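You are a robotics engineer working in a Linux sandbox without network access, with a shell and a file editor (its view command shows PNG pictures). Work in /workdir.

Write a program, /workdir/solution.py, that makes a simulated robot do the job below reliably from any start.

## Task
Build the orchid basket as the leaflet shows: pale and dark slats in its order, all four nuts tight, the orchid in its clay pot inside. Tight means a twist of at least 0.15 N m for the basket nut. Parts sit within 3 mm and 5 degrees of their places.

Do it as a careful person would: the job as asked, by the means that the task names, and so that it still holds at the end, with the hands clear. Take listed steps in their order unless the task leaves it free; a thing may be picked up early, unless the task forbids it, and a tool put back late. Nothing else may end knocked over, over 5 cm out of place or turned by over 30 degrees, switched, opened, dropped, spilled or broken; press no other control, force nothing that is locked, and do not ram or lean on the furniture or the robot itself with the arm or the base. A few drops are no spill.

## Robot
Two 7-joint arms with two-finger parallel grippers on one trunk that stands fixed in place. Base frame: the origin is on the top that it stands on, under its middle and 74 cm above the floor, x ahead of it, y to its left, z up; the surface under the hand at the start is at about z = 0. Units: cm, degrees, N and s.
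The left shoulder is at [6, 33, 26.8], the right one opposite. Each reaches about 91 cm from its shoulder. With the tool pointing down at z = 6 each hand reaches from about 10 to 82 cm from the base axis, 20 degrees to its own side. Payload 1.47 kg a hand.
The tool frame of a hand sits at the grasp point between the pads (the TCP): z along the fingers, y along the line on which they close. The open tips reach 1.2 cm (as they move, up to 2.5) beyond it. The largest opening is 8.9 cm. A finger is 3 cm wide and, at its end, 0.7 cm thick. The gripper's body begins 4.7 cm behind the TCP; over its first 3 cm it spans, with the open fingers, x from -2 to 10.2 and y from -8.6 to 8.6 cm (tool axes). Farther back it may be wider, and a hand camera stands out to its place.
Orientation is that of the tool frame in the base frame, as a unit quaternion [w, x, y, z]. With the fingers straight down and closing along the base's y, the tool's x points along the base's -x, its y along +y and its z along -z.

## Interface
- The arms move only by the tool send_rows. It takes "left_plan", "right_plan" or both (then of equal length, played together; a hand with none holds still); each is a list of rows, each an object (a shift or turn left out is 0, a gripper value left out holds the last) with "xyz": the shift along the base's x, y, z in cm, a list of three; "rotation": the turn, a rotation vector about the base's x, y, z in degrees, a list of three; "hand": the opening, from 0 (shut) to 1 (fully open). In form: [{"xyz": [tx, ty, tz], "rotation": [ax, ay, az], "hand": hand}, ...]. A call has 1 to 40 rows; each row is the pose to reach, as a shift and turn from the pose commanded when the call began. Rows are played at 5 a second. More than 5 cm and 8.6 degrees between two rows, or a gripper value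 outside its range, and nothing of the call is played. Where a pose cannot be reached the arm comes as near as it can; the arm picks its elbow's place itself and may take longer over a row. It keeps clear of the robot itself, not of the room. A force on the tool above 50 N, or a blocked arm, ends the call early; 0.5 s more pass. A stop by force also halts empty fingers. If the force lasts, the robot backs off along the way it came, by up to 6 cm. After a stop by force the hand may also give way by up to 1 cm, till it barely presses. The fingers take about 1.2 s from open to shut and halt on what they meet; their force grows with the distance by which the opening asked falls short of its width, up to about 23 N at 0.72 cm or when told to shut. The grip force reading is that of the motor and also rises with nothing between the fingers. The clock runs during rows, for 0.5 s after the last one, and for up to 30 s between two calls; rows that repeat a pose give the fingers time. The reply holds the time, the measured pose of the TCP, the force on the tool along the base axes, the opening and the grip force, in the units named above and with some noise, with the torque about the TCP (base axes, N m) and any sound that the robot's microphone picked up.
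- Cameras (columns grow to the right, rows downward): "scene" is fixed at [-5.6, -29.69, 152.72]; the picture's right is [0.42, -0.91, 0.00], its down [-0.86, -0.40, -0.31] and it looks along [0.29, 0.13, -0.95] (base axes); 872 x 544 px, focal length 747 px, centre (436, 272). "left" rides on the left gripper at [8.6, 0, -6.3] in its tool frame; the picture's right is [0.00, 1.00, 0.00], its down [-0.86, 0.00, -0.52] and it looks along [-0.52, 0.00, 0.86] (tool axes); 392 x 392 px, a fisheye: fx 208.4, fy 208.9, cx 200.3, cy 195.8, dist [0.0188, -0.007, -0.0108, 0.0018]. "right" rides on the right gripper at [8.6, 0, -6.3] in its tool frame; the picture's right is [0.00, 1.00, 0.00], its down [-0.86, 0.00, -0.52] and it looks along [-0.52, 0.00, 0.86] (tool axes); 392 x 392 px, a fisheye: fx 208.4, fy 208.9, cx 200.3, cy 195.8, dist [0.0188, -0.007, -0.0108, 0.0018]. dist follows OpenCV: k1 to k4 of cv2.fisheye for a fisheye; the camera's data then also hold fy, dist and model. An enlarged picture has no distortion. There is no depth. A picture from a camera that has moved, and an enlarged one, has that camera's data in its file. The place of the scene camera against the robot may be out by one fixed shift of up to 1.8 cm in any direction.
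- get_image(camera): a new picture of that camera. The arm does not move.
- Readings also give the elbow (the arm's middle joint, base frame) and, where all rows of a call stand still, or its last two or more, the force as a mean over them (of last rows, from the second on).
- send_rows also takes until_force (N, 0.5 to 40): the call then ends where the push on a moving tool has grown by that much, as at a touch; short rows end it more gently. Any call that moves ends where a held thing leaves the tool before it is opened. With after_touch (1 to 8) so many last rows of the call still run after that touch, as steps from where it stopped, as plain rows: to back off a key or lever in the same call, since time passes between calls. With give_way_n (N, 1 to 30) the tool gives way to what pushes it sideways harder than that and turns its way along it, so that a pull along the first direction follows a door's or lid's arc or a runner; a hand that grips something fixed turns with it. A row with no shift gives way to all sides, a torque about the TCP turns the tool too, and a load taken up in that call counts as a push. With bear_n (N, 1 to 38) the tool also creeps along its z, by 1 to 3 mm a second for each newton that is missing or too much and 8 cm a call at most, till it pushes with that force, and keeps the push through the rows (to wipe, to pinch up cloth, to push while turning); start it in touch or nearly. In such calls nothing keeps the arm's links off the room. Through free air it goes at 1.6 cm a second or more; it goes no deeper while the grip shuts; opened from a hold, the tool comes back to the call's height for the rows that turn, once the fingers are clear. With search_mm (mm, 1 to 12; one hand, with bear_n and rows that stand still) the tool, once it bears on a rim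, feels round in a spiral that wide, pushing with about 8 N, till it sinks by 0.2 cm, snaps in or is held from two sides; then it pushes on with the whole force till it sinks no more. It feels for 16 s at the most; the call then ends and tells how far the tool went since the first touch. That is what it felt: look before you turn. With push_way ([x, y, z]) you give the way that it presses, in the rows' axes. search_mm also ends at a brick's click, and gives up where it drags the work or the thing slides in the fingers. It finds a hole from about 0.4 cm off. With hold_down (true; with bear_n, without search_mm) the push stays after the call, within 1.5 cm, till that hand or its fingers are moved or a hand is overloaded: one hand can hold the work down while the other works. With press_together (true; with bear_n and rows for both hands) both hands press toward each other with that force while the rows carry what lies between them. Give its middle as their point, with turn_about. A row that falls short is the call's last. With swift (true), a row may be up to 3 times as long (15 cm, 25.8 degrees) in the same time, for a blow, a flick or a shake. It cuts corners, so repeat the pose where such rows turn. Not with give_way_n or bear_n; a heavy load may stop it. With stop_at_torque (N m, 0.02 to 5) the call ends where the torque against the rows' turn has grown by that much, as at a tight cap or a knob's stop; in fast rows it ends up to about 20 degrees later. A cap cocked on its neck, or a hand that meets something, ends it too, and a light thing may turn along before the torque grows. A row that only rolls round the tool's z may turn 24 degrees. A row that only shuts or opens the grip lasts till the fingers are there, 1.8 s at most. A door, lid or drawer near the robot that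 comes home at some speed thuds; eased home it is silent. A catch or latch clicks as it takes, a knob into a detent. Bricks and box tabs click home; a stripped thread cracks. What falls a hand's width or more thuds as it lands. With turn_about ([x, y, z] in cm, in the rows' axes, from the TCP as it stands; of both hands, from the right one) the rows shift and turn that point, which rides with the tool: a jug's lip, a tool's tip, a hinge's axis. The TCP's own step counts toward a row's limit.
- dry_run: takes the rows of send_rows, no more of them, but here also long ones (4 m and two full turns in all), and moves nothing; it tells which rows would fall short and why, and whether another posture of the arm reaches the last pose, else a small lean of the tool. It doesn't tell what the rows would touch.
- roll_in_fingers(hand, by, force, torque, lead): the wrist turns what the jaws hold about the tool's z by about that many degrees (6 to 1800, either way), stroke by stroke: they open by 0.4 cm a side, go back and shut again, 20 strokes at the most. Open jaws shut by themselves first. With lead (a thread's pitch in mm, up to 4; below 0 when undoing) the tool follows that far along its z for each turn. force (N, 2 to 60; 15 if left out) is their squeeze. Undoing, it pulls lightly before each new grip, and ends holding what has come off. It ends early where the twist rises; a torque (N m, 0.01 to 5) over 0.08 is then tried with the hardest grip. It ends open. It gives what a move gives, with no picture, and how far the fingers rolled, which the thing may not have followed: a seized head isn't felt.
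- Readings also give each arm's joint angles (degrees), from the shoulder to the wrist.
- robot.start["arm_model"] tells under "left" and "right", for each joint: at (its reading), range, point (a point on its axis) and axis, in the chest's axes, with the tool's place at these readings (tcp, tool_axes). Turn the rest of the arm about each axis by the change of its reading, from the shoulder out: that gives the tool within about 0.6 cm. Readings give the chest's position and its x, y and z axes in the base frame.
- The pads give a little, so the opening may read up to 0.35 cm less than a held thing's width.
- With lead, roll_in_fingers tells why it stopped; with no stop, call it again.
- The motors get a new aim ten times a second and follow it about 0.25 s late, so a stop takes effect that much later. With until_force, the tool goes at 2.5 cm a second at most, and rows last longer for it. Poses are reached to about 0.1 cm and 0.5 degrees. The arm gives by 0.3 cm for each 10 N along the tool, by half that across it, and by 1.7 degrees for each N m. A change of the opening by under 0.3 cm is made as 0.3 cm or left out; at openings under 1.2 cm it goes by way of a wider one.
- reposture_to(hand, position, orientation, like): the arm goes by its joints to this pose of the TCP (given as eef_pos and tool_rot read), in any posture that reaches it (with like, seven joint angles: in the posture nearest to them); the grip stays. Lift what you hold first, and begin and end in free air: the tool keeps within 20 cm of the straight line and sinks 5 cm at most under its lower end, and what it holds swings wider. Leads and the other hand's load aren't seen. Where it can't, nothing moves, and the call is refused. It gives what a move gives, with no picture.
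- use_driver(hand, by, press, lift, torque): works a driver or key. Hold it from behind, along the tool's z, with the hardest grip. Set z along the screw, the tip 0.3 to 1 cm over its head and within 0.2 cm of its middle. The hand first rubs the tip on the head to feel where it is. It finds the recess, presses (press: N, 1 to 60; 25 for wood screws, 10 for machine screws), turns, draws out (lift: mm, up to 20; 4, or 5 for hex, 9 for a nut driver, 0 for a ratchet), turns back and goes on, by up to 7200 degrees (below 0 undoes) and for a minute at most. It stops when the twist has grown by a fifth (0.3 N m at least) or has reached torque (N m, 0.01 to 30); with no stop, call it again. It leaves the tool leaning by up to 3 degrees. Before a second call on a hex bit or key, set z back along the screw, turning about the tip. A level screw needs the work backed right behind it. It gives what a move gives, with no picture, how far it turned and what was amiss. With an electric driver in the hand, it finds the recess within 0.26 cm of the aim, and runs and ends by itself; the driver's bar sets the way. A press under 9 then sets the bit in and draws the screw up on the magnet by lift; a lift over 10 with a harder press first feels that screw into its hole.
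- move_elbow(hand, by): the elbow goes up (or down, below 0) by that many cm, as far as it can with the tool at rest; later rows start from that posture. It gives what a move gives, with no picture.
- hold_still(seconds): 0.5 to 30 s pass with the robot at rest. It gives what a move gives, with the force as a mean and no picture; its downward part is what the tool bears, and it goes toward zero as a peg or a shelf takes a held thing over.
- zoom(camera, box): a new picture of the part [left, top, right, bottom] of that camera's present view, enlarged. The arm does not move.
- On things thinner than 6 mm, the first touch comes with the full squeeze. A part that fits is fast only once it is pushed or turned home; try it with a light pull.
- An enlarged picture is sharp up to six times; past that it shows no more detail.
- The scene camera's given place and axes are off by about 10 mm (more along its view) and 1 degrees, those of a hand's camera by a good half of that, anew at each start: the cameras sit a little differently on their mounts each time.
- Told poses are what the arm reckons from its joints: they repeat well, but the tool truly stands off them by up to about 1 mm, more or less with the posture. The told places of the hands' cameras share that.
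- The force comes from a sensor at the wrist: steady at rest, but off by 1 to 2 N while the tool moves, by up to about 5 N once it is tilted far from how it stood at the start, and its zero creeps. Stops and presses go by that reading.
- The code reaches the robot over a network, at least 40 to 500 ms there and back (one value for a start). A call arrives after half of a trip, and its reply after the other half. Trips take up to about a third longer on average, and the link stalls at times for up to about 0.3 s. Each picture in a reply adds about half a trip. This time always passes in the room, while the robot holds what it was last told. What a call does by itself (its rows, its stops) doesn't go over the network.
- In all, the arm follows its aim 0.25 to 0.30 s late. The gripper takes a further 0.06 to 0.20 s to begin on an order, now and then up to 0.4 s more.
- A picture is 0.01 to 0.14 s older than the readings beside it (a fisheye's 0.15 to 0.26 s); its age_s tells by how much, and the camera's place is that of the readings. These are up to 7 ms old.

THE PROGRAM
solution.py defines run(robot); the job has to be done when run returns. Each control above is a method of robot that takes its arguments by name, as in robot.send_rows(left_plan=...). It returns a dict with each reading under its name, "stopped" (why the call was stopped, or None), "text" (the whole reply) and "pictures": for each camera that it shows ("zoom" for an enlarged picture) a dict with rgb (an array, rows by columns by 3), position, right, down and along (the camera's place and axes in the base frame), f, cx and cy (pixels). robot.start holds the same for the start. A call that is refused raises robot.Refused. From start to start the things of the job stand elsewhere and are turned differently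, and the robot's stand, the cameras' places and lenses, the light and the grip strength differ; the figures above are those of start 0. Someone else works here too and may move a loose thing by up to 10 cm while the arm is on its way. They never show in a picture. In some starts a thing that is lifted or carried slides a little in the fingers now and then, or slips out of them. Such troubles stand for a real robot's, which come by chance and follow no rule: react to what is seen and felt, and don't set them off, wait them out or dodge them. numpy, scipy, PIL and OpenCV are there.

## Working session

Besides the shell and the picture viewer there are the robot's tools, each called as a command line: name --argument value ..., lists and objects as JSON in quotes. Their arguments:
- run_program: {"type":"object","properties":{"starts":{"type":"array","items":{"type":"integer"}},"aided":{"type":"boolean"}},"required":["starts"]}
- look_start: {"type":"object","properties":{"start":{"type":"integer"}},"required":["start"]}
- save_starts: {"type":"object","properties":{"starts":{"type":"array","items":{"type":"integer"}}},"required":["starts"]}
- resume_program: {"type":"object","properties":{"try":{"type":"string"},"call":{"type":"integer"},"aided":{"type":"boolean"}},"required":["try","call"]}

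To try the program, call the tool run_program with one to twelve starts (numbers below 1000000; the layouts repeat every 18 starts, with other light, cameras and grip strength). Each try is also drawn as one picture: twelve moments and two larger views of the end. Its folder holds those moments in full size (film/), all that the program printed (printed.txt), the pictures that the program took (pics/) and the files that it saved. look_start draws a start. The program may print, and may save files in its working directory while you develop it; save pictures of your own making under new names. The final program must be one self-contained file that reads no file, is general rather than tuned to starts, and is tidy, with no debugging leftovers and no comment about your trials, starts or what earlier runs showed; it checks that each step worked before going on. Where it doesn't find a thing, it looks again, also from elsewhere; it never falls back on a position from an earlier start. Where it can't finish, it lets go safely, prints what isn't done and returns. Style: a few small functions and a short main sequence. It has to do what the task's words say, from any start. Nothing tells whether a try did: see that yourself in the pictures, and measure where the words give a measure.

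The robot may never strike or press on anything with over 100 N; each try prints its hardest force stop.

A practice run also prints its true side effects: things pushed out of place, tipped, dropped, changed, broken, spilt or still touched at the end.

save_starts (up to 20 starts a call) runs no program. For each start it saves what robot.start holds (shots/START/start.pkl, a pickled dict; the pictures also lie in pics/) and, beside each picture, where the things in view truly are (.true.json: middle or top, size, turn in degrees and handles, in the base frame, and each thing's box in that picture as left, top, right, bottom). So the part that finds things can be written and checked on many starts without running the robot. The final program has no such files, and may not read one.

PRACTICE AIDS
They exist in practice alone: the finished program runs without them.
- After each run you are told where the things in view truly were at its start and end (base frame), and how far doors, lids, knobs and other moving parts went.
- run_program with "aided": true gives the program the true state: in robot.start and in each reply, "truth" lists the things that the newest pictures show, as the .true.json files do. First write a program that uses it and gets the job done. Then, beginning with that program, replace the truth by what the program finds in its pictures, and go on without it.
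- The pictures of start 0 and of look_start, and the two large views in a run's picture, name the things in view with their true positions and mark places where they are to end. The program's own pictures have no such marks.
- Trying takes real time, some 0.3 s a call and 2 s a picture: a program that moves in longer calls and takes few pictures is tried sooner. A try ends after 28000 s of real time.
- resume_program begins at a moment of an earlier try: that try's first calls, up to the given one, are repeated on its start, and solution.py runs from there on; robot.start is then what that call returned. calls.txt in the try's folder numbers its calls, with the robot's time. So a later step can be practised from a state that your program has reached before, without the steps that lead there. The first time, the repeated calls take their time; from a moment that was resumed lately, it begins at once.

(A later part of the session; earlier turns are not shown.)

```bash
cd /workdir && ls -la . src runs | head -120 && wc -l src/*.py dev.py
```

```text
.:
total 216
drwxr-xr-x  9 agent agent  4096 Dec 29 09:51 .
drwxr-xr-x 22 root  root   4096 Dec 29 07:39 ..
drwxr-xr-x  2 agent agent  4096 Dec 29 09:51 __pycache__
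-rw-r--r--  1 agent agent  2449 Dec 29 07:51 cal0.py
-rw-r--r--  1 agent agent  1660 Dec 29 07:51 cam0.py
-rw-r--r--  1 agent agent   546 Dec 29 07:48 chk.py
-rw-r--r--  1 agent agent  1330 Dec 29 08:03 col.py
-rw-r--r--  1 agent agent  3422 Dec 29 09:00 dev.py
-rw-r--r--  1 agent agent   932 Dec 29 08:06 ev.py
-rw-r--r--  1 agent agent   972 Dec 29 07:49 exp1.py
-rw-r--r--  1 agent agent  1780 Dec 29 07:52 exp2.py
-rw-r--r--  1 agent agent  1167 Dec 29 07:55 exp3.py
-rw-r--r--  1 agent agent   980 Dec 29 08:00 exp4.py
-rw-r--r--  1 agent agent  3189 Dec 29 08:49 exp5.py
-rw-r--r--  1 agent agent   973 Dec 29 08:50 exp6.py
-rw-r--r--  1 agent agent  2782 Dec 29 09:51 exp7.py
-rw-r--r--  1 agent agent  1263 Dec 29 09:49 ld.py
-rw-r--r--  1 agent agent  3539 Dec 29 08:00 lib0.py
-rw-r--r--  1 agent agent  1329 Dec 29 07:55 lib1.py
-rwxr-xr-x  1 agent agent    90 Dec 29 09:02 mk.sh
-rw-r--r--  1 agent agent   678 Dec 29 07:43 mont.py
drwxr-xr-x  2 agent agent  4096 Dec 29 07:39 pics
drwxr-xr-x 21 agent agent  4096 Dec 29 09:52 runs
drwxr-xr-x 20 agent agent  4096 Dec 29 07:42 shots
-rw-r--r--  1 agent agent 54122 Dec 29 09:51 solution.py
drwxr-xr-x  2 agent agent  4096 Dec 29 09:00 src
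drwxr-xr-x  3 agent agent  4096 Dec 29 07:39 start0
-rw-r--r--  1 agent agent   293 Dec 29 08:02 sv.py
-rw-r--r--  1 agent agent  1110 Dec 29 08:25 t1.py
-rw-r--r--  1 agent agent   769 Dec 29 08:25 t2.py
-rw-r--r--  1 agent agent   960 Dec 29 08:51 t3.py
-rw-r--r--  1 agent agent   569 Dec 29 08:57 t4.py
-rw-r--r--  1 agent agent   403 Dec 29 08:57 t5.py
-rw-r--r--  1 agent agent   688 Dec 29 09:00 t6.py
-rw-r--r--  1 agent agent  1230 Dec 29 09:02 t7.py
-rw-r--r--  1 agent agent  1214 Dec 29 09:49 t8.py
-rw-r--r--  1 agent agent   900 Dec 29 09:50 t9.py
-rw-r--r--  1 agent agent   786 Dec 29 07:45 tile.py
-rw-r--r--  1 agent agent   658 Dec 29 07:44 tr.py
drwxr-xr-x  2 agent agent  4096 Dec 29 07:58 v

runs:
total 84
drwxr-xr-x 21 agent agent 4096 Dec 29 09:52 .
drwxr-xr-x  9 agent agent 4096 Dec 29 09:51 ..
drwxr-xr-x  3 agent agent 4096 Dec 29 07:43 002_start1
drwxr-xr-x  4 agent agent 4096 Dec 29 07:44 003_start0
drwxr-xr-x  4 agent agent 4096 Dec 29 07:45 004_start12
drwxr-xr-x  4 agent agent 4096 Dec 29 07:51 005_start0
drwxr-xr-x  4 agent agent 4096 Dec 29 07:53 006_start5
drwxr-xr-x  4 agent agent 4096 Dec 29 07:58 007_start5
drwxr-xr-x  4 agent agent 4096 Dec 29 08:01 008_start0
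drwxr-xr-x  4 agent agent 4096 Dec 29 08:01 008_start4
drwxr-xr-x  4 agent agent 4096 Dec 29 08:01 008_start7
drwxr-xr-x  4 agent agent 4096 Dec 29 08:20 009_start5
drwxr-xr-x  4 agent agent 4096 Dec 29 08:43 010_start5
drwxr-xr-x  4 agent agent 4096 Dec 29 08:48 011_start5
drwxr-xr-x  4 agent agent 4096 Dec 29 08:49 012_start5
drwxr-xr-x  4 agent agent 4096 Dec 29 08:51 013_start5
drwxr-xr-x  4 agent agent 4096 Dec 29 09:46 014_start0
drwxr-xr-x  4 agent agent 4096 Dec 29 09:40 014_start4
drwxr-xr-x  4 agent agent 4096 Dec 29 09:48 014_start5
drwxr-xr-x  4 agent agent 4096 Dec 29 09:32 014_start7
drwxr-xr-x  4 agent agent 4096 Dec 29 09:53 015_start4

src:
total 72
drwxr-xr-x 2 agent agent  4096 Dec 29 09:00 .
drwxr-xr-x 9 agent agent  4096 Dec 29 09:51 ..
-rw-r--r-- 1 agent agent  5149 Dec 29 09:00 a_head.py
-rw-r--r-- 1 agent agent  3186 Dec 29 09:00 b_view.py
-rw-r--r-- 1 agent agent  5636 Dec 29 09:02 c_find.py
-rw-r--r-- 1 agent agent  8708 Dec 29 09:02 d_fit.py
-rw-r--r-- 1 agent agent  6406 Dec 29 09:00 e_arm.py
-rw-r--r-- 1 agent agent  4740 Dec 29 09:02 f_table.py
-rw-r--r-- 1 agent agent 14093 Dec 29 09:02 g_job.py
  148 src/a_head.py
   59 src/b_view.py
  110 src/c_find.py
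  165 src/d_fit.py
  137 src/e_arm.py
   84 src/f_table.py
  277 src/g_job.py
   49 dev.py
 1029 total
```

```bash
cd /workdir && cat src/a_head.py src/b_view.py src/c_find.py
```

```text
"""Builds the orchid basket: pot, seven layers of slats, four nuts, orchid.

Only the hand cameras are used. Lengths are in cm, angles in degrees, all in the base frame.
"""
from dataclasses import dataclass, replace
from itertools import product

import cv2
import numpy as np
from scipy.optimize import least_squares
from scipy.spatial.transform import Rotation

# The kit, and the leaflet's layers from the floor up.
LAYERS = ("pale", "pale", "dark", "dark", "pale", "pale", "dark")
SLAT_LENGTH, SLAT_WIDTH, SLAT_HEIGHT, SLAT_HOLE = 15.6, 2.0, 1.2, 0.39
FLOOR_HALF, FLOOR_TOP = 8.0, 1.7
ROD_OFFSET, ROD_TOP, ROD_RADIUS, ROD_FACE = 6.0, 11.4, 0.3, 0.22
CORNERS = [(a, b) for a in (-ROD_OFFSET, ROD_OFFSET) for b in (-ROD_OFFSET, ROD_OFFSET)]
STACK_TOP = FLOOR_TOP + len(LAYERS) * SLAT_HEIGHT
POT_RADIUS, POT_HEIGHT = 2.9, 7.5
NUT_RADIUS, NUT_HEIGHT, NUT_HOLE = 1.2, 1.8, 0.3
STAND_RADIUS, STAND_TOP = 3.6, 0.5
ORCHID_HEIGHT = 20.5
FLOWERS = np.array([[3.0, 17.0], [6.0, 18.5], [9.0, 19.0]])  # from the cane, and above the table

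FULL_OPENING = 8.9
TRAVEL = 25.0  # the empty hand clears everything on the table at this height
UP = np.array([0.0, 0.0, 1.0])


@dataclass
class Grasp:
    """How a kind of part is taken from above."""
    width: float
    opening: float
    height: float  # of the TCP over the part's foot
    travel: float  # of the TCP while the part is carried
    turns: int  # the part looks the same in this many turned positions
    offsets: tuple = (0.0,)
    leans: tuple = (0.0, 12.0, -12.0, 22.0, -22.0)


SLAT_GRASP = Grasp(SLAT_WIDTH, 3.3, 2.7, TRAVEL, 2, (0.0, 1.5, -1.5, 2.8, -2.8, 5.5, -5.5))
GRASPS = {"pale": SLAT_GRASP, "dark": SLAT_GRASP, "nut": Grasp(2.3, 3.8, 3.1, TRAVEL, 12),
          "pot": Grasp(5.7, 7.6, 7.2, 29.5, 12), "orchid": Grasp(1.2, 3.5, 16.5, 31.0, 2, leans=(0.0,))}


class Failed(Exception):
    """A step can't be finished."""


# ---------------------------------------------------------------- geometry

def wrap(angle, period=360.0):
    return (angle + period / 2) % period - period / 2


def heading(yaw):
    turn = np.radians(yaw)
    return np.stack([np.cos(turn), np.sin(turn), 0 * turn], -1)


def bearing(vector):
    return np.degrees(np.arctan2(vector[1], vector[0]))


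def gap(a, b):
    """Distance on the table between two places."""
    return np.linalg.norm(np.asarray(a)[..., :2] - np.asarray(b)[..., :2], axis=-1)


def at_height(place, z):
    return np.array([place[0], place[1], z], float)


def ramp(value, low, high):
    return np.clip((value - low) / (high - low), 0, 1)


def grid(middle, half_x, half_y, step, z, yaw=0.0):
    """Level grid of points round a place; its rows follow the heading."""
    along = np.arange(-round(half_x / step), round(half_x / step) + 1)[:, None, None] * step
    across = np.arange(-round(half_y / step), round(half_y / step) + 1)[None, :, None] * step
    return at_height(middle, z) + along * heading(yaw) + across * heading(yaw + 90)


def circle(middle, radius, z):
    return at_height(middle, z) + radius * heading(np.arange(0.0, 360, 20))


def pointing_down(yaw, lean=0.0):
    """Tool axes with the camera toward yaw; a lean swings the fingertips toward the camera's side."""
    return Rotation.from_euler("ZXY", [yaw, 180, lean], degrees=True)


@dataclass
class Pose:
    """Of a hand: in the base frame or, as a hold, in the frame of the part that it holds."""
    place: np.ndarray
    yaw: float
    lean: float = 0.0

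    @property
    def way(self):
        return heading(self.yaw) * np.sin(np.radians(self.lean)) - UP * np.cos(np.radians(self.lean))

    @property
    def turn(self):
        return pointing_down(self.yaw, self.lean)

    def at(self, z):
        return replace(self, place=at_height(self.place, z))

    def drawn_to(self, z):
        """Moved along its own fingers to height z."""
        return replace(self, place=self.place + self.way * (z - self.place[2]) / self.way[2])


@dataclass(eq=False)
class Thing:
    """A part, or a place for one; place is the middle of its foot."""
    kind: str
    place: np.ndarray
    yaw: float = 0.0
    score: float = 1.0

    def point(self, along, across, z):
        return at_height(self.place, z) + along * heading(self.yaw) + across * heading(self.yaw + 90)

    def local(self, points):
        shift = np.asarray(points)[..., :2] - self.place[:2]
        return shift @ heading(self.yaw)[:2], shift @ heading(self.yaw + 90)[:2]

    def box(self, half, top):
        return np.array([self.point(a, b, z) for a in (-half, half) for b in (-half, half) for z in (0, top)])

    def turned(self):
        """The same part in each of the turned positions that look alike."""
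        turns = GRASPS[self.kind].turns
        return [replace(self, yaw=self.yaw + 360 * k / turns) for k in range(turns)]

    def hand(self, hold):
        """The pose of a hand that has this hold on the part."""
        return Pose(self.point(*hold.place[:2], self.place[2] + hold.place[2]), self.yaw + hold.yaw, hold.lean)

    def hold(self, hand):
        return Pose(np.r_[self.local(hand.place), hand.place[2] - self.place[2]], hand.yaw - self.yaw, hand.lean)


# ---------------------------------------------------------------- cameras

class View:
    """A picture with its camera; mount corrects the camera's told place and axes."""

    def __init__(self, picture, mount):
        told = Rotation.from_matrix(np.array([picture[k] for k in ("right", "down", "along")]).T)
        self.picture = picture
        self.rgb = picture["rgb"].astype(np.float32)
        self.axes = (told * Rotation.from_rotvec(mount[3:], degrees=True)).as_matrix()
        self.eye = picture["position"] + told.apply(mount[:3])
        self.focal = np.array([picture["f"], picture.get("fy", picture["f"])])
        self.centre = np.array([picture["cx"], picture["cy"]])
        self.dist = picture.get("dist")

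    def pixel(self, points):
        local = (np.asarray(points) - self.eye) @ self.axes
        side, depth = local[..., :2], local[..., 2:]
        if self.dist is None:
            return side / np.maximum(depth, 1e-3) * self.focal + self.centre
        radius = np.linalg.norm(side, axis=-1, keepdims=True) + 1e-9
        angle = np.minimum(np.arctan2(radius, depth), 1.4)
        bent = angle * np.polyval([*self.dist[::-1], 1.0], angle ** 2)
        return side / radius * bent * self.focal + self.centre

    def sample(self, points, image=None):
        """The picture, or a map made from it, at a 2-D array of points in the room."""
        where = np.clip(self.pixel(points), -9, 9999).astype(np.float32)
        return cv2.remap(self.rgb if image is None else image, where[..., 0], where[..., 1], cv2.INTER_LINEAR)

    def shadow(self, points, z):
        """Where points appear when they are taken to lie at height z."""
        rays = np.asarray(points) - self.eye
        return self.eye + rays * (z - self.eye[2]) / np.minimum(rays[..., 2:], -1.0)


def colour_classes(rgb):
    """Soft maps of the materials, from colours relative to the green table's."""
    log = np.log(cv2.GaussianBlur(rgb, (0, 0), 0.7) + 8)
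    red, blue, light = log[..., 0] - log[..., 1], log[..., 2] - log[..., 1], log[..., 1]
    green = (red < -0.07) & (blue < -0.03) & (blue > -0.35) & (light > 3.8)
    if green.sum() < 500:
        raise Failed("the table is not in view")
    red, blue, light = (channel - np.median(channel[green]) for channel in (red, blue, light))
    warm = ramp(red, 0.12, 0.24)
    return {
        "table": ramp(red, 0.16, 0.08) * ramp(abs(blue), 0.25, 0.12) * ramp(light, -1.1, -0.7),
        "wood": ramp(red, 0.22, 0.32),
        "pale": warm * ramp(blue, -0.02, -0.1) * ramp(light, -0.15, 0.05) * ramp(red, 0.52, 0.42),
        "dark": warm * ramp(blue, -0.14, -0.06) * ramp(light, 0.1, -0.05),
        "clay": ramp(red, 0.56, 0.68) * ramp(blue, 0.1, 0.0),
        "brass": ramp(red, 0.06, 0.14) * np.maximum(ramp(blue, -0.25, -0.45), ramp(light, 0.35, 0.5)),
        "steel": ramp(red, 0.3, 0.24) * ramp(blue, 0.04, 0.12) * ramp(light, -0.4, -0.1),
        "black": ramp(light, -0.35, -0.6) * ramp(red, 0.33, 0.23) * ramp(blue, 0.02, 0.1),
        "flower": ramp(red, 0.35, 0.55) * ramp(blue, 0.35, 0.55),
        "paper": ramp(red, 0.1, 0.16) * ramp(red, 0.34, 0.26) * ramp(blue, -0.12, -0.04) * ramp(light, -0.1, 0.05),
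    }


# ---------------------------------------------------------------- finding things

class Plan:
    """Material maps of one hand picture, seen from straight above."""

    STEP = 0.25

    def __init__(self, view, reach=32.0):
        self.view = view
        self.reach = reach
        self.middle = view.eye + 8 * heading(bearing(view.axes[:, 2]))
        rows, columns = np.indices(view.rgb.shape[:2])
        seen = np.hypot(columns - view.centre[0], rows - view.centre[1]) < 1.0 * view.focal[0]
        seen &= rows < view.centre[1] + 0.14 * view.focal[1]
        self.classes = {name: (image * seen).astype(np.float32) for name, image in colour_classes(view.rgb).items()}
        self.classes["seen"] = seen.astype(np.float32)
        self.hidden = []

    def points(self, z):
        return grid(self.middle, self.reach, self.reach, self.STEP, z)

    def map(self, name, z):
        image = self.view.sample(self.points(z), self.classes[name])
        for corners in self.hidden:
            cells = (self.view.shadow(corners, z)[:, 1::-1] - self.middle[1::-1] + self.reach) / self.STEP
            cv2.fillConvexPoly(image, cv2.convexHull(np.round(cells).astype(np.int32)), 0)
        return image

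    def mean(self, image, along, across, yaw=0.0):
        """Mean of a map over a turned rectangle, given by its two ranges, round each cell."""
        offsets = grid((0, 0), 10, 10, self.STEP, 0)
        u, v = Thing("", np.zeros(2), yaw).local(offsets)
        weight = np.ones(u.shape)
        for value, (low, high) in ((u, along), (v, across)):
            weight *= ramp(np.minimum(value - low, high - value), -self.STEP / 2, self.STEP / 2)
        return cv2.filter2D(image, -1, (weight / weight.sum()).astype(np.float32), borderType=cv2.BORDER_CONSTANT)

    def ring(self, image, inner, outer):
        radius = gap(grid((0, 0), outer, outer, self.STEP, 0), (0, 0))
        weight = ((radius >= inner) & (radius <= outer)).astype(np.float32)
        return cv2.filter2D(image, -1, weight / weight.sum(), borderType=cv2.BORDER_CONSTANT)

    def peaks(self, kind, score, least, apart, yaws=None):
        points, found = self.points(0), []
        score = np.where(points[..., 0] > 5, score, 0)
        while score.max() > least:
            cell = np.unravel_index(score.argmax(), score.shape)
            found.append(Thing(kind, points[cell], 0.0 if yaws is None else yaws[cell], score[cell]))
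            along, across = found[-1].local(points)
            score[(abs(along) < apart[0]) & (abs(across) < apart[1])] = 0
        return found

    def best_turn(self, kind, score_at, yaws, least, apart):
        scores = np.array([score_at(yaw) for yaw in yaws])
        return self.peaks(kind, scores.max(0), least, apart, yaws[scores.argmax(0)])

    def slats(self, kind):
        own, table = self.map(kind, 0.9), self.map("table", 0.9)

        def score_at(yaw):
            halves = [self.mean(own, along, (-0.7, 0.7), yaw) for along in ((-7.5, 0), (0, 7.5))]
            flanks = [self.mean(table, (-7.5, 7.5), across, yaw) for across in ((-2.3, -1.5), (1.5, 2.3))]
            ends = [self.mean(own, along, (-0.7, 0.7), yaw) for along in ((-9.5, -8), (8, 9.5))]
            return np.minimum(*halves) * (0.4 + 0.3 * sum(flanks)) * (1 - 0.3 * sum(ends))

        return self.best_turn(kind, score_at, np.arange(0.0, 180, 4), 0.62, (9, 1.8))

    def nuts(self):
        score = self.ring(self.map("brass", 1.4), 0.4, 1.0) * self.ring(self.map("table", 1.4), 1.9, 2.6)
        return self.peaks("nut", score, 0.5, (2, 2))

    def pots(self):
        rim, foot = self.map("clay", POT_HEIGHT), self.map("clay", 0.0)
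        score = self.ring(rim, 0, 2.7) * self.ring(foot, 0, 2.0) * (1 - self.ring(rim, 3.1, 4.0)) ** 0.5
        return self.peaks("pot", score, 0.55, (6, 6))[:1]

    def baskets(self, top):
        heights = (FLOOR_TOP, top)
        wood = np.min([self.map("wood", z) for z in heights], axis=0)
        table = np.max([self.map("table", z) for z in heights], axis=0)

        def score_at(yaw):
            sides = [self.mean(table, (8.2, 9.8), (-6, 6), yaw + turn) for turn in (0, 90, 180, 270)]
            return self.mean(wood, (-7, 7), (-7, 7), yaw) ** 3 * sum(sides) / 4

        return self.best_turn("basket", score_at, np.arange(0.0, 90, 5), 0.45, (16, 16))[:1]

    def orchids(self):
        stand = self.ring(self.map("black", STAND_TOP), 2.4, 3.4) * self.ring(self.map("table", STAND_TOP), 3.9, 4.9)
        for orchid in self.peaks("orchid", stand, 0.2, (7, 7)):
            yaws = np.arange(0.0, 360, 1)
            spike = at_height(orchid.place, 0) + heading(yaws)[:, None] * FLOWERS[:, :1] + FLOWERS[:, 1:] * UP
            match = self.view.sample(spike, cv2.GaussianBlur(self.classes["flower"], (0, 0), 3)).mean(1)
            if match.max() > 0.15:
                return [Thing("orchid", orchid.place, yaws[match.argmax()], orchid.score)]
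        return []

    def leaflet_edge(self):
        score = self.mean(self.map("paper", 0), (0.3, 1.3), (-3, 3)) * self.mean(self.map("table", 0), (-1.3, -0.3), (-3, 3))
        return [thing.place for thing in self.peaks("leaflet", score, 0.7, (5, 3)) if thing.place[0] > 30]

    def table_span(self):
        """The values of y at which the table's top is seen."""
        return self.points(0)[0, (self.map("table", 0) > 0.9).sum(0) * self.STEP > 15, 1]

    def covers(self, thing):
        """Whether a thing would have shown well in this picture."""
        corners = thing.box(4.0, 0)[None]
        return gap(thing.place, self.middle) < 0.5 * self.view.eye[2] and self.view.sample(corners, self.classes["seen"]).all()
```

```bash
cd /workdir && cat src/d_fit.py src/e_arm.py src/f_table.py
```

```text
# ---------------------------------------------------------------- measuring things

def find_edges(view, points, outward, reach):
    """The first clear change of colour along each outward direction, and how strong it is."""
    steps = np.linspace(-reach, reach, 41)
    profiles = view.sample(points[:, None] + outward[:, None] * steps[:, None])
    slope = np.linalg.norm(np.gradient(cv2.GaussianBlur(profiles, (9, 1), 1.6), axis=1), axis=2)
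    inner = slope[:, 1:-1]
    peak = (inner >= slope[:, :-2]) & (inner > slope[:, 2:]) & (inner > 0.6 * inner.max(1, keepdims=True))
    rows, at = np.arange(len(points)), peak.argmax(1) + 1
    before, top, after = (slope[rows, at + k] for k in (-1, 0, 1))
    nudge = np.clip(0.5 * (before - after) / (before - 2 * top + after - 1e-6), -0.5, 0.5)
    shift = steps[at] + nudge * (steps[1] - steps[0])
    return points + outward * shift[:, None], top * peak.any(1)


def fit_outline(view, outline, start, spread, reaches):
    """Fits outline(values) -> (points, outward directions) to the picture's edges.

    Returns the values and the share of the outline that lies on an edge.
    """
    values = start = np.array(start, float)
    for reach in reaches:
        points, outward = outline(values)
        edges, strength = find_edges(view, points, outward, reach)
        seen = view.pixel(edges)
        normal = (view.pixel(edges + 0.01 * np.cross(UP, outward)) - seen)[:, ::-1] * [1, -1]
        normal /= ((view.pixel(edges + outward * 0.01) - seen) * normal).sum(1, keepdims=True) / 0.01
        weight = np.minimum(strength / (np.median(strength) + 1e-6), 1)

        def misses(trial):
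            return ((view.pixel(outline(trial)[0]) - seen) * normal).sum(1)

        values = least_squares(lambda trial: np.r_[misses(trial) * weight / (0.12 * reach), (trial - start) / spread],
                               values, loss="cauchy", x_scale=spread).x
    return values, np.mean((abs(misses(values)) < 0.07) & (weight > 0.3))


def fit_circle(view, middle, radius, reaches, hole=False):
    """The middle of a level circle, and the share of it that was seen."""
    spokes = heading(np.arange(0.0, 360, 12))

    def outline(values):
        return at_height(values, middle[2]) + values[2] * spokes, -spokes if hole else spokes

    values, share = fit_outline(view, outline, [*middle[:2], radius], [1, 1, 0.02], reaches)
    return at_height(values, middle[2]), share


def find_hole(view, near, radius, search):
    """The middle of a dark hole in a lighter level face, or None."""
    step = 0.05
    points = grid(near, search + 1, search + 1, step, near[2])
    light = cv2.GaussianBlur(view.sample(points)[..., 0], (0, 0), 0.25 * radius / step)
    round_it = np.round(heading(np.arange(0.0, 360, 45))[:, :2] * (radius + 0.28) / step).astype(int)
    face = np.min([np.roll(light, shift, (0, 1)) for shift in round_it], axis=0)
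    depth = (face - cv2.GaussianBlur(light, (0, 0), 0.3 * radius / step)) / (face + 20) * (gap(points, near) < search)
    if depth.max() < 0.12:
        return None
    middle, share = fit_circle(view, points[np.unravel_index(depth.argmax(), depth.shape)], radius, (0.25, 0.2), True)
    return middle if share > 0.6 else None


def slat_holes(view, slat):
    return [find_hole(view, slat.point(along, 0, SLAT_HEIGHT), SLAT_HOLE, 0.8) for along in (-ROD_OFFSET, ROD_OFFSET)]


def measure(view, thing):
    """A part's exact place from a close picture, or None if it isn't there."""
    if thing.kind in LAYERS:
        holes = slat_holes(view, thing)
        if any(hole is None for hole in holes) or abs(gap(*holes) - 2 * ROD_OFFSET) > 0.3:
            return None
        return replace(thing, place=at_height(sum(holes) / 2, 0), yaw=bearing(holes[1] - holes[0]))
    radius, z = {"pot": (POT_RADIUS, POT_HEIGHT), "nut": (NUT_RADIUS, NUT_HEIGHT), "orchid": (STAND_RADIUS, STAND_TOP)}[thing.kind]
    middle, share = fit_circle(view, at_height(thing.place, z), radius, (0.6, 0.3, 0.2))
    note("   measure", thing.kind, middle, share)
    return replace(thing, place=at_height(middle, 0)) if share > 0.45 else None


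def find_rods(view, basket):
    """The basket's place roughly, as the pattern of four metal tips that lies nearest to it."""
    step, z = 0.1, ROD_TOP - 0.5
    classes = colour_classes(view.rgb)
    metal = view.sample(grid(basket.place, 12, 12, step, z), classes["steel"])
    blobs = cv2.GaussianBlur(metal, (0, 0), 0.2 / step) - cv2.GaussianBlur(metal, (0, 0), 0.6 / step)
    places, best = grid(basket.place, 2, 2, step, 0), replace(basket, score=-1)
    for yaw in basket.yaw + np.arange(-8.0, 8.1, 1):
        cells = [np.round((Thing("", np.zeros(2), yaw).point(*corner, 0)[:2] + 10) / step).astype(int) for corner in CORNERS]
        score = np.mean([np.minimum(blobs[i:i + len(places), j:j + len(places)], 0.6) for i, j in cells], axis=0)
        if score.max() > best.score:
            best = Thing("basket", places[np.unravel_index(score.argmax(), score.shape)], yaw, score.max())
    return best


def fit_rods(view, basket, corners):
    """The basket's place from the outlines of its bare rod tips; its score is the share that was seen."""
    flank = np.linspace(STACK_TOP + 0.1, ROD_TOP - 0.7, 4)
    turns = np.r_[np.arange(0, 360, 30), [-90] * 4, [90] * 4]
    radii = np.r_[[ROD_FACE] * 12, [ROD_RADIUS] * 8][:, None]
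    heights = np.r_[[ROD_TOP] * 12, flank, flank][:, None] * UP

    def outline(values):
        rods = np.array([Thing("basket", values[:2], values[2]).point(*corner, 0) for corner in corners])
        spokes = np.array([heading(bearing(rod - view.eye) + turns) for rod in rods])
        ways = np.where(radii == ROD_FACE, spokes, -spokes)
        return (rods[:, None] + radii * spokes + heights).reshape(-1, 3), ways.reshape(-1, 3)

    values, share = fit_outline(view, outline, [*basket.place[:2], basket.yaw], [1, 1, 2], (0.3, 0.2, 0.15))
    return Thing("basket", at_height(values, 0), values[2], share)


def along_grain(view, basket):
    """The bare floor, turned so that its heading follows the grain of its wood."""
    shade = np.log(view.sample(grid(basket.place, 7, 7, 0.1, FLOOR_TOP, basket.yaw)).sum(2) + 20)
    shade = cv2.GaussianBlur(shade, (0, 0), 2)
    along, across = (np.abs(np.median(np.diff(shade, axis=axis), axis=1 - axis)).mean() for axis in (0, 1))
    note("grain", along * 1000, across * 1000, basket.yaw)
    return replace(basket, yaw=basket.yaw + (90 if along > across else 0))


def fit_held_slat(view, slat):
    """The middle of a held slat's top, its turn and its pitch, and the share of its outline that was seen."""
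    spokes = heading(np.arange(0.0, 360, 30))
    along = np.linspace(2.5, 7.4, 8)[:, None] * [1, 0, 0]
    across = np.array([0.0, 1.0, 0.0])
    points = np.r_[[ROD_OFFSET, 0, 0] + SLAT_HOLE * spokes, [-ROD_OFFSET, 0, 0] + SLAT_HOLE * spokes,
                   along + across * SLAT_WIDTH / 2, along - across * SLAT_WIDTH / 2]
    outward = np.r_[-spokes, -spokes, [across] * 8, [-across] * 8]

    def outline(values):
        turn = Rotation.from_euler("ZY", values[3:], degrees=True)
        return values[:3] + turn.apply(points), turn.apply(outward)

    return fit_outline(view, outline, [*slat.place, slat.yaw, 0], [1, 1, 0.5, 3, 4], (0.35, 0.25, 0.2))


def fit_mount(views):
    """How a hand camera really sits, from the slats' holes as seen from several poses."""
    marks, sightings = [], []
    for number, view in enumerate(views):
        plan = Plan(view, 22.0)
        for slat in plan.slats("pale") + plan.slats("dark"):
            for hole in slat_holes(view, slat):
                if hole is None or gap(hole, view.eye) > 1.3 * view.eye[2]:
                    continue
                known = [k for k, mark in enumerate(marks) if gap(mark, hole) < 2.0]
                marks += [] if known else [hole]
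                sightings.append((number, known[0] if known else len(marks) - 1, *view.pixel(hole)))
    if len(sightings) - len(marks) < 10:
        return None
    sightings = np.array(sightings)
    numbers, which = sightings[:, :2].T.astype(int)

    def misses(values):
        places = np.c_[values[6:].reshape(-1, 2), np.full(len(marks), SLAT_HEIGHT)]
        pixels = np.array([View(view.picture, values[:6]).pixel(places) for view in views])
        return np.r_[(pixels[numbers, which] - sightings[:, 2:]).ravel() / 0.4, values[:6]]

    start = np.r_[np.zeros(6), np.array(marks)[:, :2].ravel()]
    fit = least_squares(misses, least_squares(misses, start, loss="soft_l1").x, loss="cauchy")
    note("mount", fit.x[:6], len(sightings), len(marks), np.median(abs(fit.fun)) * 0.4)
    return fit.x[:6] if np.median(abs(fit.fun)) < 1.2 else None



# ---------------------------------------------------------------- arms

def finger_reach(opening):
    """How far the fingertips stand out beyond the TCP."""
    return np.sqrt(30.25 - (opening / 2 - 0.9) ** 2) - 3


def clearance(pose, opening, obstacles):
    """The least distance from the hand, and the way it comes in by, to any of these points."""
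    tip, half = finger_reach(opening), opening / 2
    back, front, side, end = np.array([
        (-1.5, 1.5, half + 0.75, tip), (-1.5, 1.5, half + 1.35, tip - 1.4), (-1.5, 1.5, half + 2.0, tip - 3.3),
        (-1.5, 1.5, half + 3.4, tip - 4.6), (-0.9, 0.9, 5.7 + 0.34 * opening, tip - 6.0),
        (-3.0, 3.0, 5.3, -4.5), (-3.9, 3.9, 5.3, -8.0), (-5.8, 11.0, 2.5, -8.5), (7.0, 11.0, 2.5, -6.0),
    ]).T[..., None]
    x, y, z = ((obstacles[gap(obstacles, pose.place) < 26] - pose.place) @ pose.turn.as_matrix()).T
    return np.max([back - x, x - front, abs(y) - side, z - end], axis=0).min(initial=9.0)


class Arm:
    def __init__(self, robot, side, readings):
        self.robot, self.side, self.readings = robot, side, readings
        self.outward = 1 if side == "left" else -1
        self.shoulder = np.array(robot.start["arm_model"][side]["point"][0]) + robot.start["chest position"]
        self.mount = np.zeros(6)

    def read(self, name):
        return np.array(self.readings[f"{self.side}_{name}"])

    def call(self, control, **arguments):
        reply = getattr(self.robot, control)(**arguments)
        self.readings.update(reply)
        return reply

    @property
    def turn(self):
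        return Rotation.from_quat(np.roll(self.read("tool_rot"), -1))

    @property
    def pose(self):
        yaw = bearing(self.turn.apply([0, 1, 0])) + 90
        return Pose(self.read("eef_pos"), yaw, (pointing_down(yaw).inv() * self.turn).as_rotvec(degrees=True)[1])

    @property
    def width(self):
        return float(self.read("grip_width"))

    def holds(self, kind):
        return abs(self.width - GRASPS[kind].width) < 0.4

    def twist(self, pose):
        """How far the wrist is turned from having the camera on the far side of the hand."""
        return wrap(pose.yaw - bearing(pose.place - self.shoulder))

    def reaches(self, pose):
        wrist = pose.place - 25 * pose.way - self.shoulder
        radius = np.hypot(*wrist[:2])
        return radius > 19 and np.hypot(radius - 7.6, wrist[2]) < 63.5 and abs(self.twist(pose)) < 145

    def is_at(self, pose, within):
        return np.linalg.norm(self.pose.place - pose.place) < within and (self.turn * pose.turn.inv()).magnitude() < 0.1 * within

    def play(self, poses, opening=None, **options):
        """Plays poses as rows. False if something stopped them."""
        while poses:
            here, turn, rows = self.pose, self.turn, []
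            for pose in poses[:40]:
                rotation = (pose.turn * turn.inv()).as_rotvec(degrees=True)
                if np.linalg.norm(rotation) > 150:
                    break
                rows.append({"xyz": (pose.place - here.place).tolist(), "rotation": rotation.tolist()})
            if opening is not None:
                rows[0]["hand"] = opening / FULL_OPENING
            if self.call("send_rows", **{f"{self.side}_plan": rows}, **options)["stopped"]:
                return False
            poses = poses[len(rows):]
        return True

    def swing(self, goal, opening=None):
        """A quick move above everything, round the shoulder; the hand first rises if it is low."""
        self.rise(min(goal.place[2], TRAVEL))
        wrist = self.outward * self.read("joint angles")[6]
        start, end = (np.array([gap(pose.place, self.shoulder), bearing(pose.place - self.shoulder),
                                pose.place[2], self.twist(pose), pose.lean]) for pose in (self.pose, goal))
        start[3] = wrist + wrap(start[3] - wrist)
        way = end - start
        length = np.linalg.norm([way[0], np.radians(way[1]) * max(start[0], end[0]), way[2]])
        count = int(max(length / 6, np.hypot(way[1] + way[3], way[4]) / 14)) + 2
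        poses = []
        for share in np.arange(1, count + 1) / count:
            radius, azimuth, z, twist, lean = start + way * share ** 2 * (3 - 2 * share)
            poses.append(Pose(at_height(self.shoulder + radius * heading(azimuth), z), azimuth + twist, lean))
        return self.play(poses + [goal] * 2, opening, swift=True)

    def move(self, goal, step=4.0, rest=0, **options):
        """A straight move."""
        here = self.pose
        shift, turn, lean = goal.place - here.place, wrap(goal.yaw - here.yaw), goal.lean - here.lean
        count = int(max(np.linalg.norm(shift) / step, np.hypot(turn, lean) / 7)) + 1
        poses = [Pose(here.place + shift * share, here.yaw + turn * share, here.lean + lean * share)
                 for share in np.arange(1, count + 1) / count]
        return self.play(poses + [goal] * rest, **options)

    def rise(self, z):
        """Draws the hand back along its fingers to height z."""
        for _ in range(3):
            if self.pose.place[2] < z - 1:
                self.move(self.pose.drawn_to(z), 3.0)

    def feel(self, goal, step=0.5):
        """A slow straight move that ends at a touch. True if nothing was touched."""
        return self.move(goal, step, until_force=4.0)

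    def settle(self, goal):
        """A short move that is corrected until the readings agree."""
        for _ in range(4):
            if not self.move(goal, 1.0, rest=2):
                return False
            if gap(self.pose.place, goal.place) < 0.06 and abs(wrap(self.pose.yaw - goal.yaw)) < 0.35:
                break
        return self.is_at(goal, 0.3)

    def grip(self, opening):
        self.call("send_rows", **{f"{self.side}_plan": [{"hand": opening / FULL_OPENING}]})

    def look(self):
        return View(self.robot.get_image(camera=self.side)["pictures"][self.side], self.mount)

    def zoom(self, view, points):
        """An enlarged picture of points that lie in a view just taken."""
        pixels = view.pixel(points).reshape(-1, 2)
        half = np.clip(np.ptp(pixels, axis=0).max() / 2, 30, 150)
        middle = np.clip((pixels.max(0) + pixels.min(0)) / 2, half, len(view.rgb) - half)
        box = [*(middle - half).tolist(), *(middle + half).tolist()]
        return View(self.robot.zoom(camera=self.side, box=box)["pictures"]["zoom"], self.mount)


# ---------------------------------------------------------------- what lies where

def surface(thing):
    """Points on the top of a loose thing, with some room round the tall ones."""
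    if thing.kind in LAYERS:
        return grid(thing.place, SLAT_LENGTH / 2, SLAT_WIDTH / 2, 0.98, SLAT_HEIGHT, thing.yaw).reshape(-1, 3)
    if thing.kind == "nut":
        return circle(thing.place, NUT_RADIUS + 0.1, NUT_HEIGHT)
    if thing.kind == "pot":
        return circle(thing.place, POT_RADIUS + 0.5, POT_HEIGHT + 0.5)
    plant = grid(thing.point(3, 0, 0), 9, 3, 1.5, ORCHID_HEIGHT + 0.5, thing.yaw)
    return np.r_[plant.reshape(-1, 3), circle(thing.place, STAND_RADIUS, 6.0)]


class Table:
    """What has been seen on the table so far."""

    def __init__(self, arms):
        self.arms = arms
        self.things, self.leaflet = [], []
        self.basket, self.stack = None, FLOOR_TOP
        self.sides = [min(arm.shoulder[1] for arm in arms) - 9, max(arm.shoulder[1] for arm in arms) + 9]

    def of_kind(self, kind):
        return [thing for thing in self.things if thing.kind == kind]

    def take_in(self, view):
        """Brings the map up to date with a picture taken with an empty hand."""
        plan = Plan(view)
        span = [*plan.table_span(), *self.sides]
        self.sides = [min(span), max(span)]
        self.leaflet += [edge for edge in plan.leaflet_edge() if all(gap(edge, known) > 2 for known in self.leaflet)]
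        for basket in plan.baskets(self.stack):
            if self.basket is None:
                self.basket = basket
            elif plan.covers(basket) and gap(basket.place, self.basket.place) > 0.5 + self.stack / 3:
                self.basket = replace(basket, yaw=self.basket.yaw + wrap(basket.yaw - self.basket.yaw, 90))
        if self.basket is not None:
            plan.hidden = [self.basket.box(FLOOR_HALF + 0.5, self.stack)]
        found = plan.slats("pale") + plan.slats("dark") + plan.nuts() + plan.pots() + plan.orchids()
        found = [thing for thing in found if self.basket is None or max(map(abs, self.basket.local(thing.place))) > FLOOR_HALF]
        self.things = [old for old in self.things if old.kind in ("pot", "orchid") or not plan.covers(old)]
        for new in found:
            same = [old for old in self.of_kind(new.kind) if new.kind in ("pot", "orchid") or gap(old.place, new.place) < 2]
            if not same or plan.covers(new):
                self.things = [old for old in self.things if old not in same] + [new]
        return found

    def obstacles(self, without=()):
        """Points that a hand has to keep clear of."""
        parts = [surface(thing) for thing in self.things if thing not in without]
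        for z in (2.0, 12.0, 22.0, 32.0):
            parts += [circle(arm.shoulder, 6.5, z) for arm in self.arms]
            parts += [grid((40, y), 40, 0, 1.5, z)[:, 0] for y in (self.sides[0] - 3, self.sides[1] + 2)]
        for edge, back in product(self.leaflet, np.arange(0.0, 18, 1.5)):
            parts.append(grid(edge + [back, 0, 0], 0, 4.5, 1.5, 1.25 * back + 1)[0])
        if self.basket is not None and self.basket not in without:
            parts.append(grid(self.basket.place, FLOOR_HALF, FLOOR_HALF, 1.0, self.stack + 0.3, self.basket.yaw).reshape(-1, 3))
            parts += [circle(self.basket.point(*corner, 0), 1.0, ROD_TOP + 1) for corner in CORNERS]
            parts.append(circle(self.basket.place, POT_RADIUS + 0.5, FLOOR_TOP + POT_HEIGHT + 0.5))
        return np.concatenate(parts)

    def rest_pose(self, arm):
        """Where an arm waits: drawn in and turned outward, as far as the table's side allows."""
        room = arm.outward * (self.sides[arm.outward > 0] - arm.shoulder[1]) - 16
        azimuth = arm.outward * np.degrees(np.arcsin(np.clip(room / 25, -0.2, 0.85)))
        return Pose(at_height(arm.shoulder + 25 * heading(azimuth), 34), azimuth)

    def effort(self, arm, pose, kind, obstacles):
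        """How awkward it is for an arm to come down to this pose; infinite if it can't."""
        grasp = GRASPS[kind]
        other = next(other for other in self.arms if other is not arm)
        beyond = self.rest_pose(other).place - pose.place
        if not (arm.reaches(pose) and arm.reaches(pose.drawn_to(grasp.travel))) or np.hypot(*beyond[:2]) < 23:
            return np.inf
        room = clearance(pose, grasp.opening, obstacles)
        if room < 0.1:
            return np.inf
        twist = arm.outward * arm.twist(pose)
        cramped = ramp(arm.outward * (self.sides[arm.outward > 0] - pose.place[1]), 30, 20)
        return (3 * ramp(room, 1.2, 0) + abs(gap(pose.place, arm.shoulder) - 40) / 20 + (twist / 110) ** 2
                + 4 * cramped * ramp(twist, 0, -90))
```

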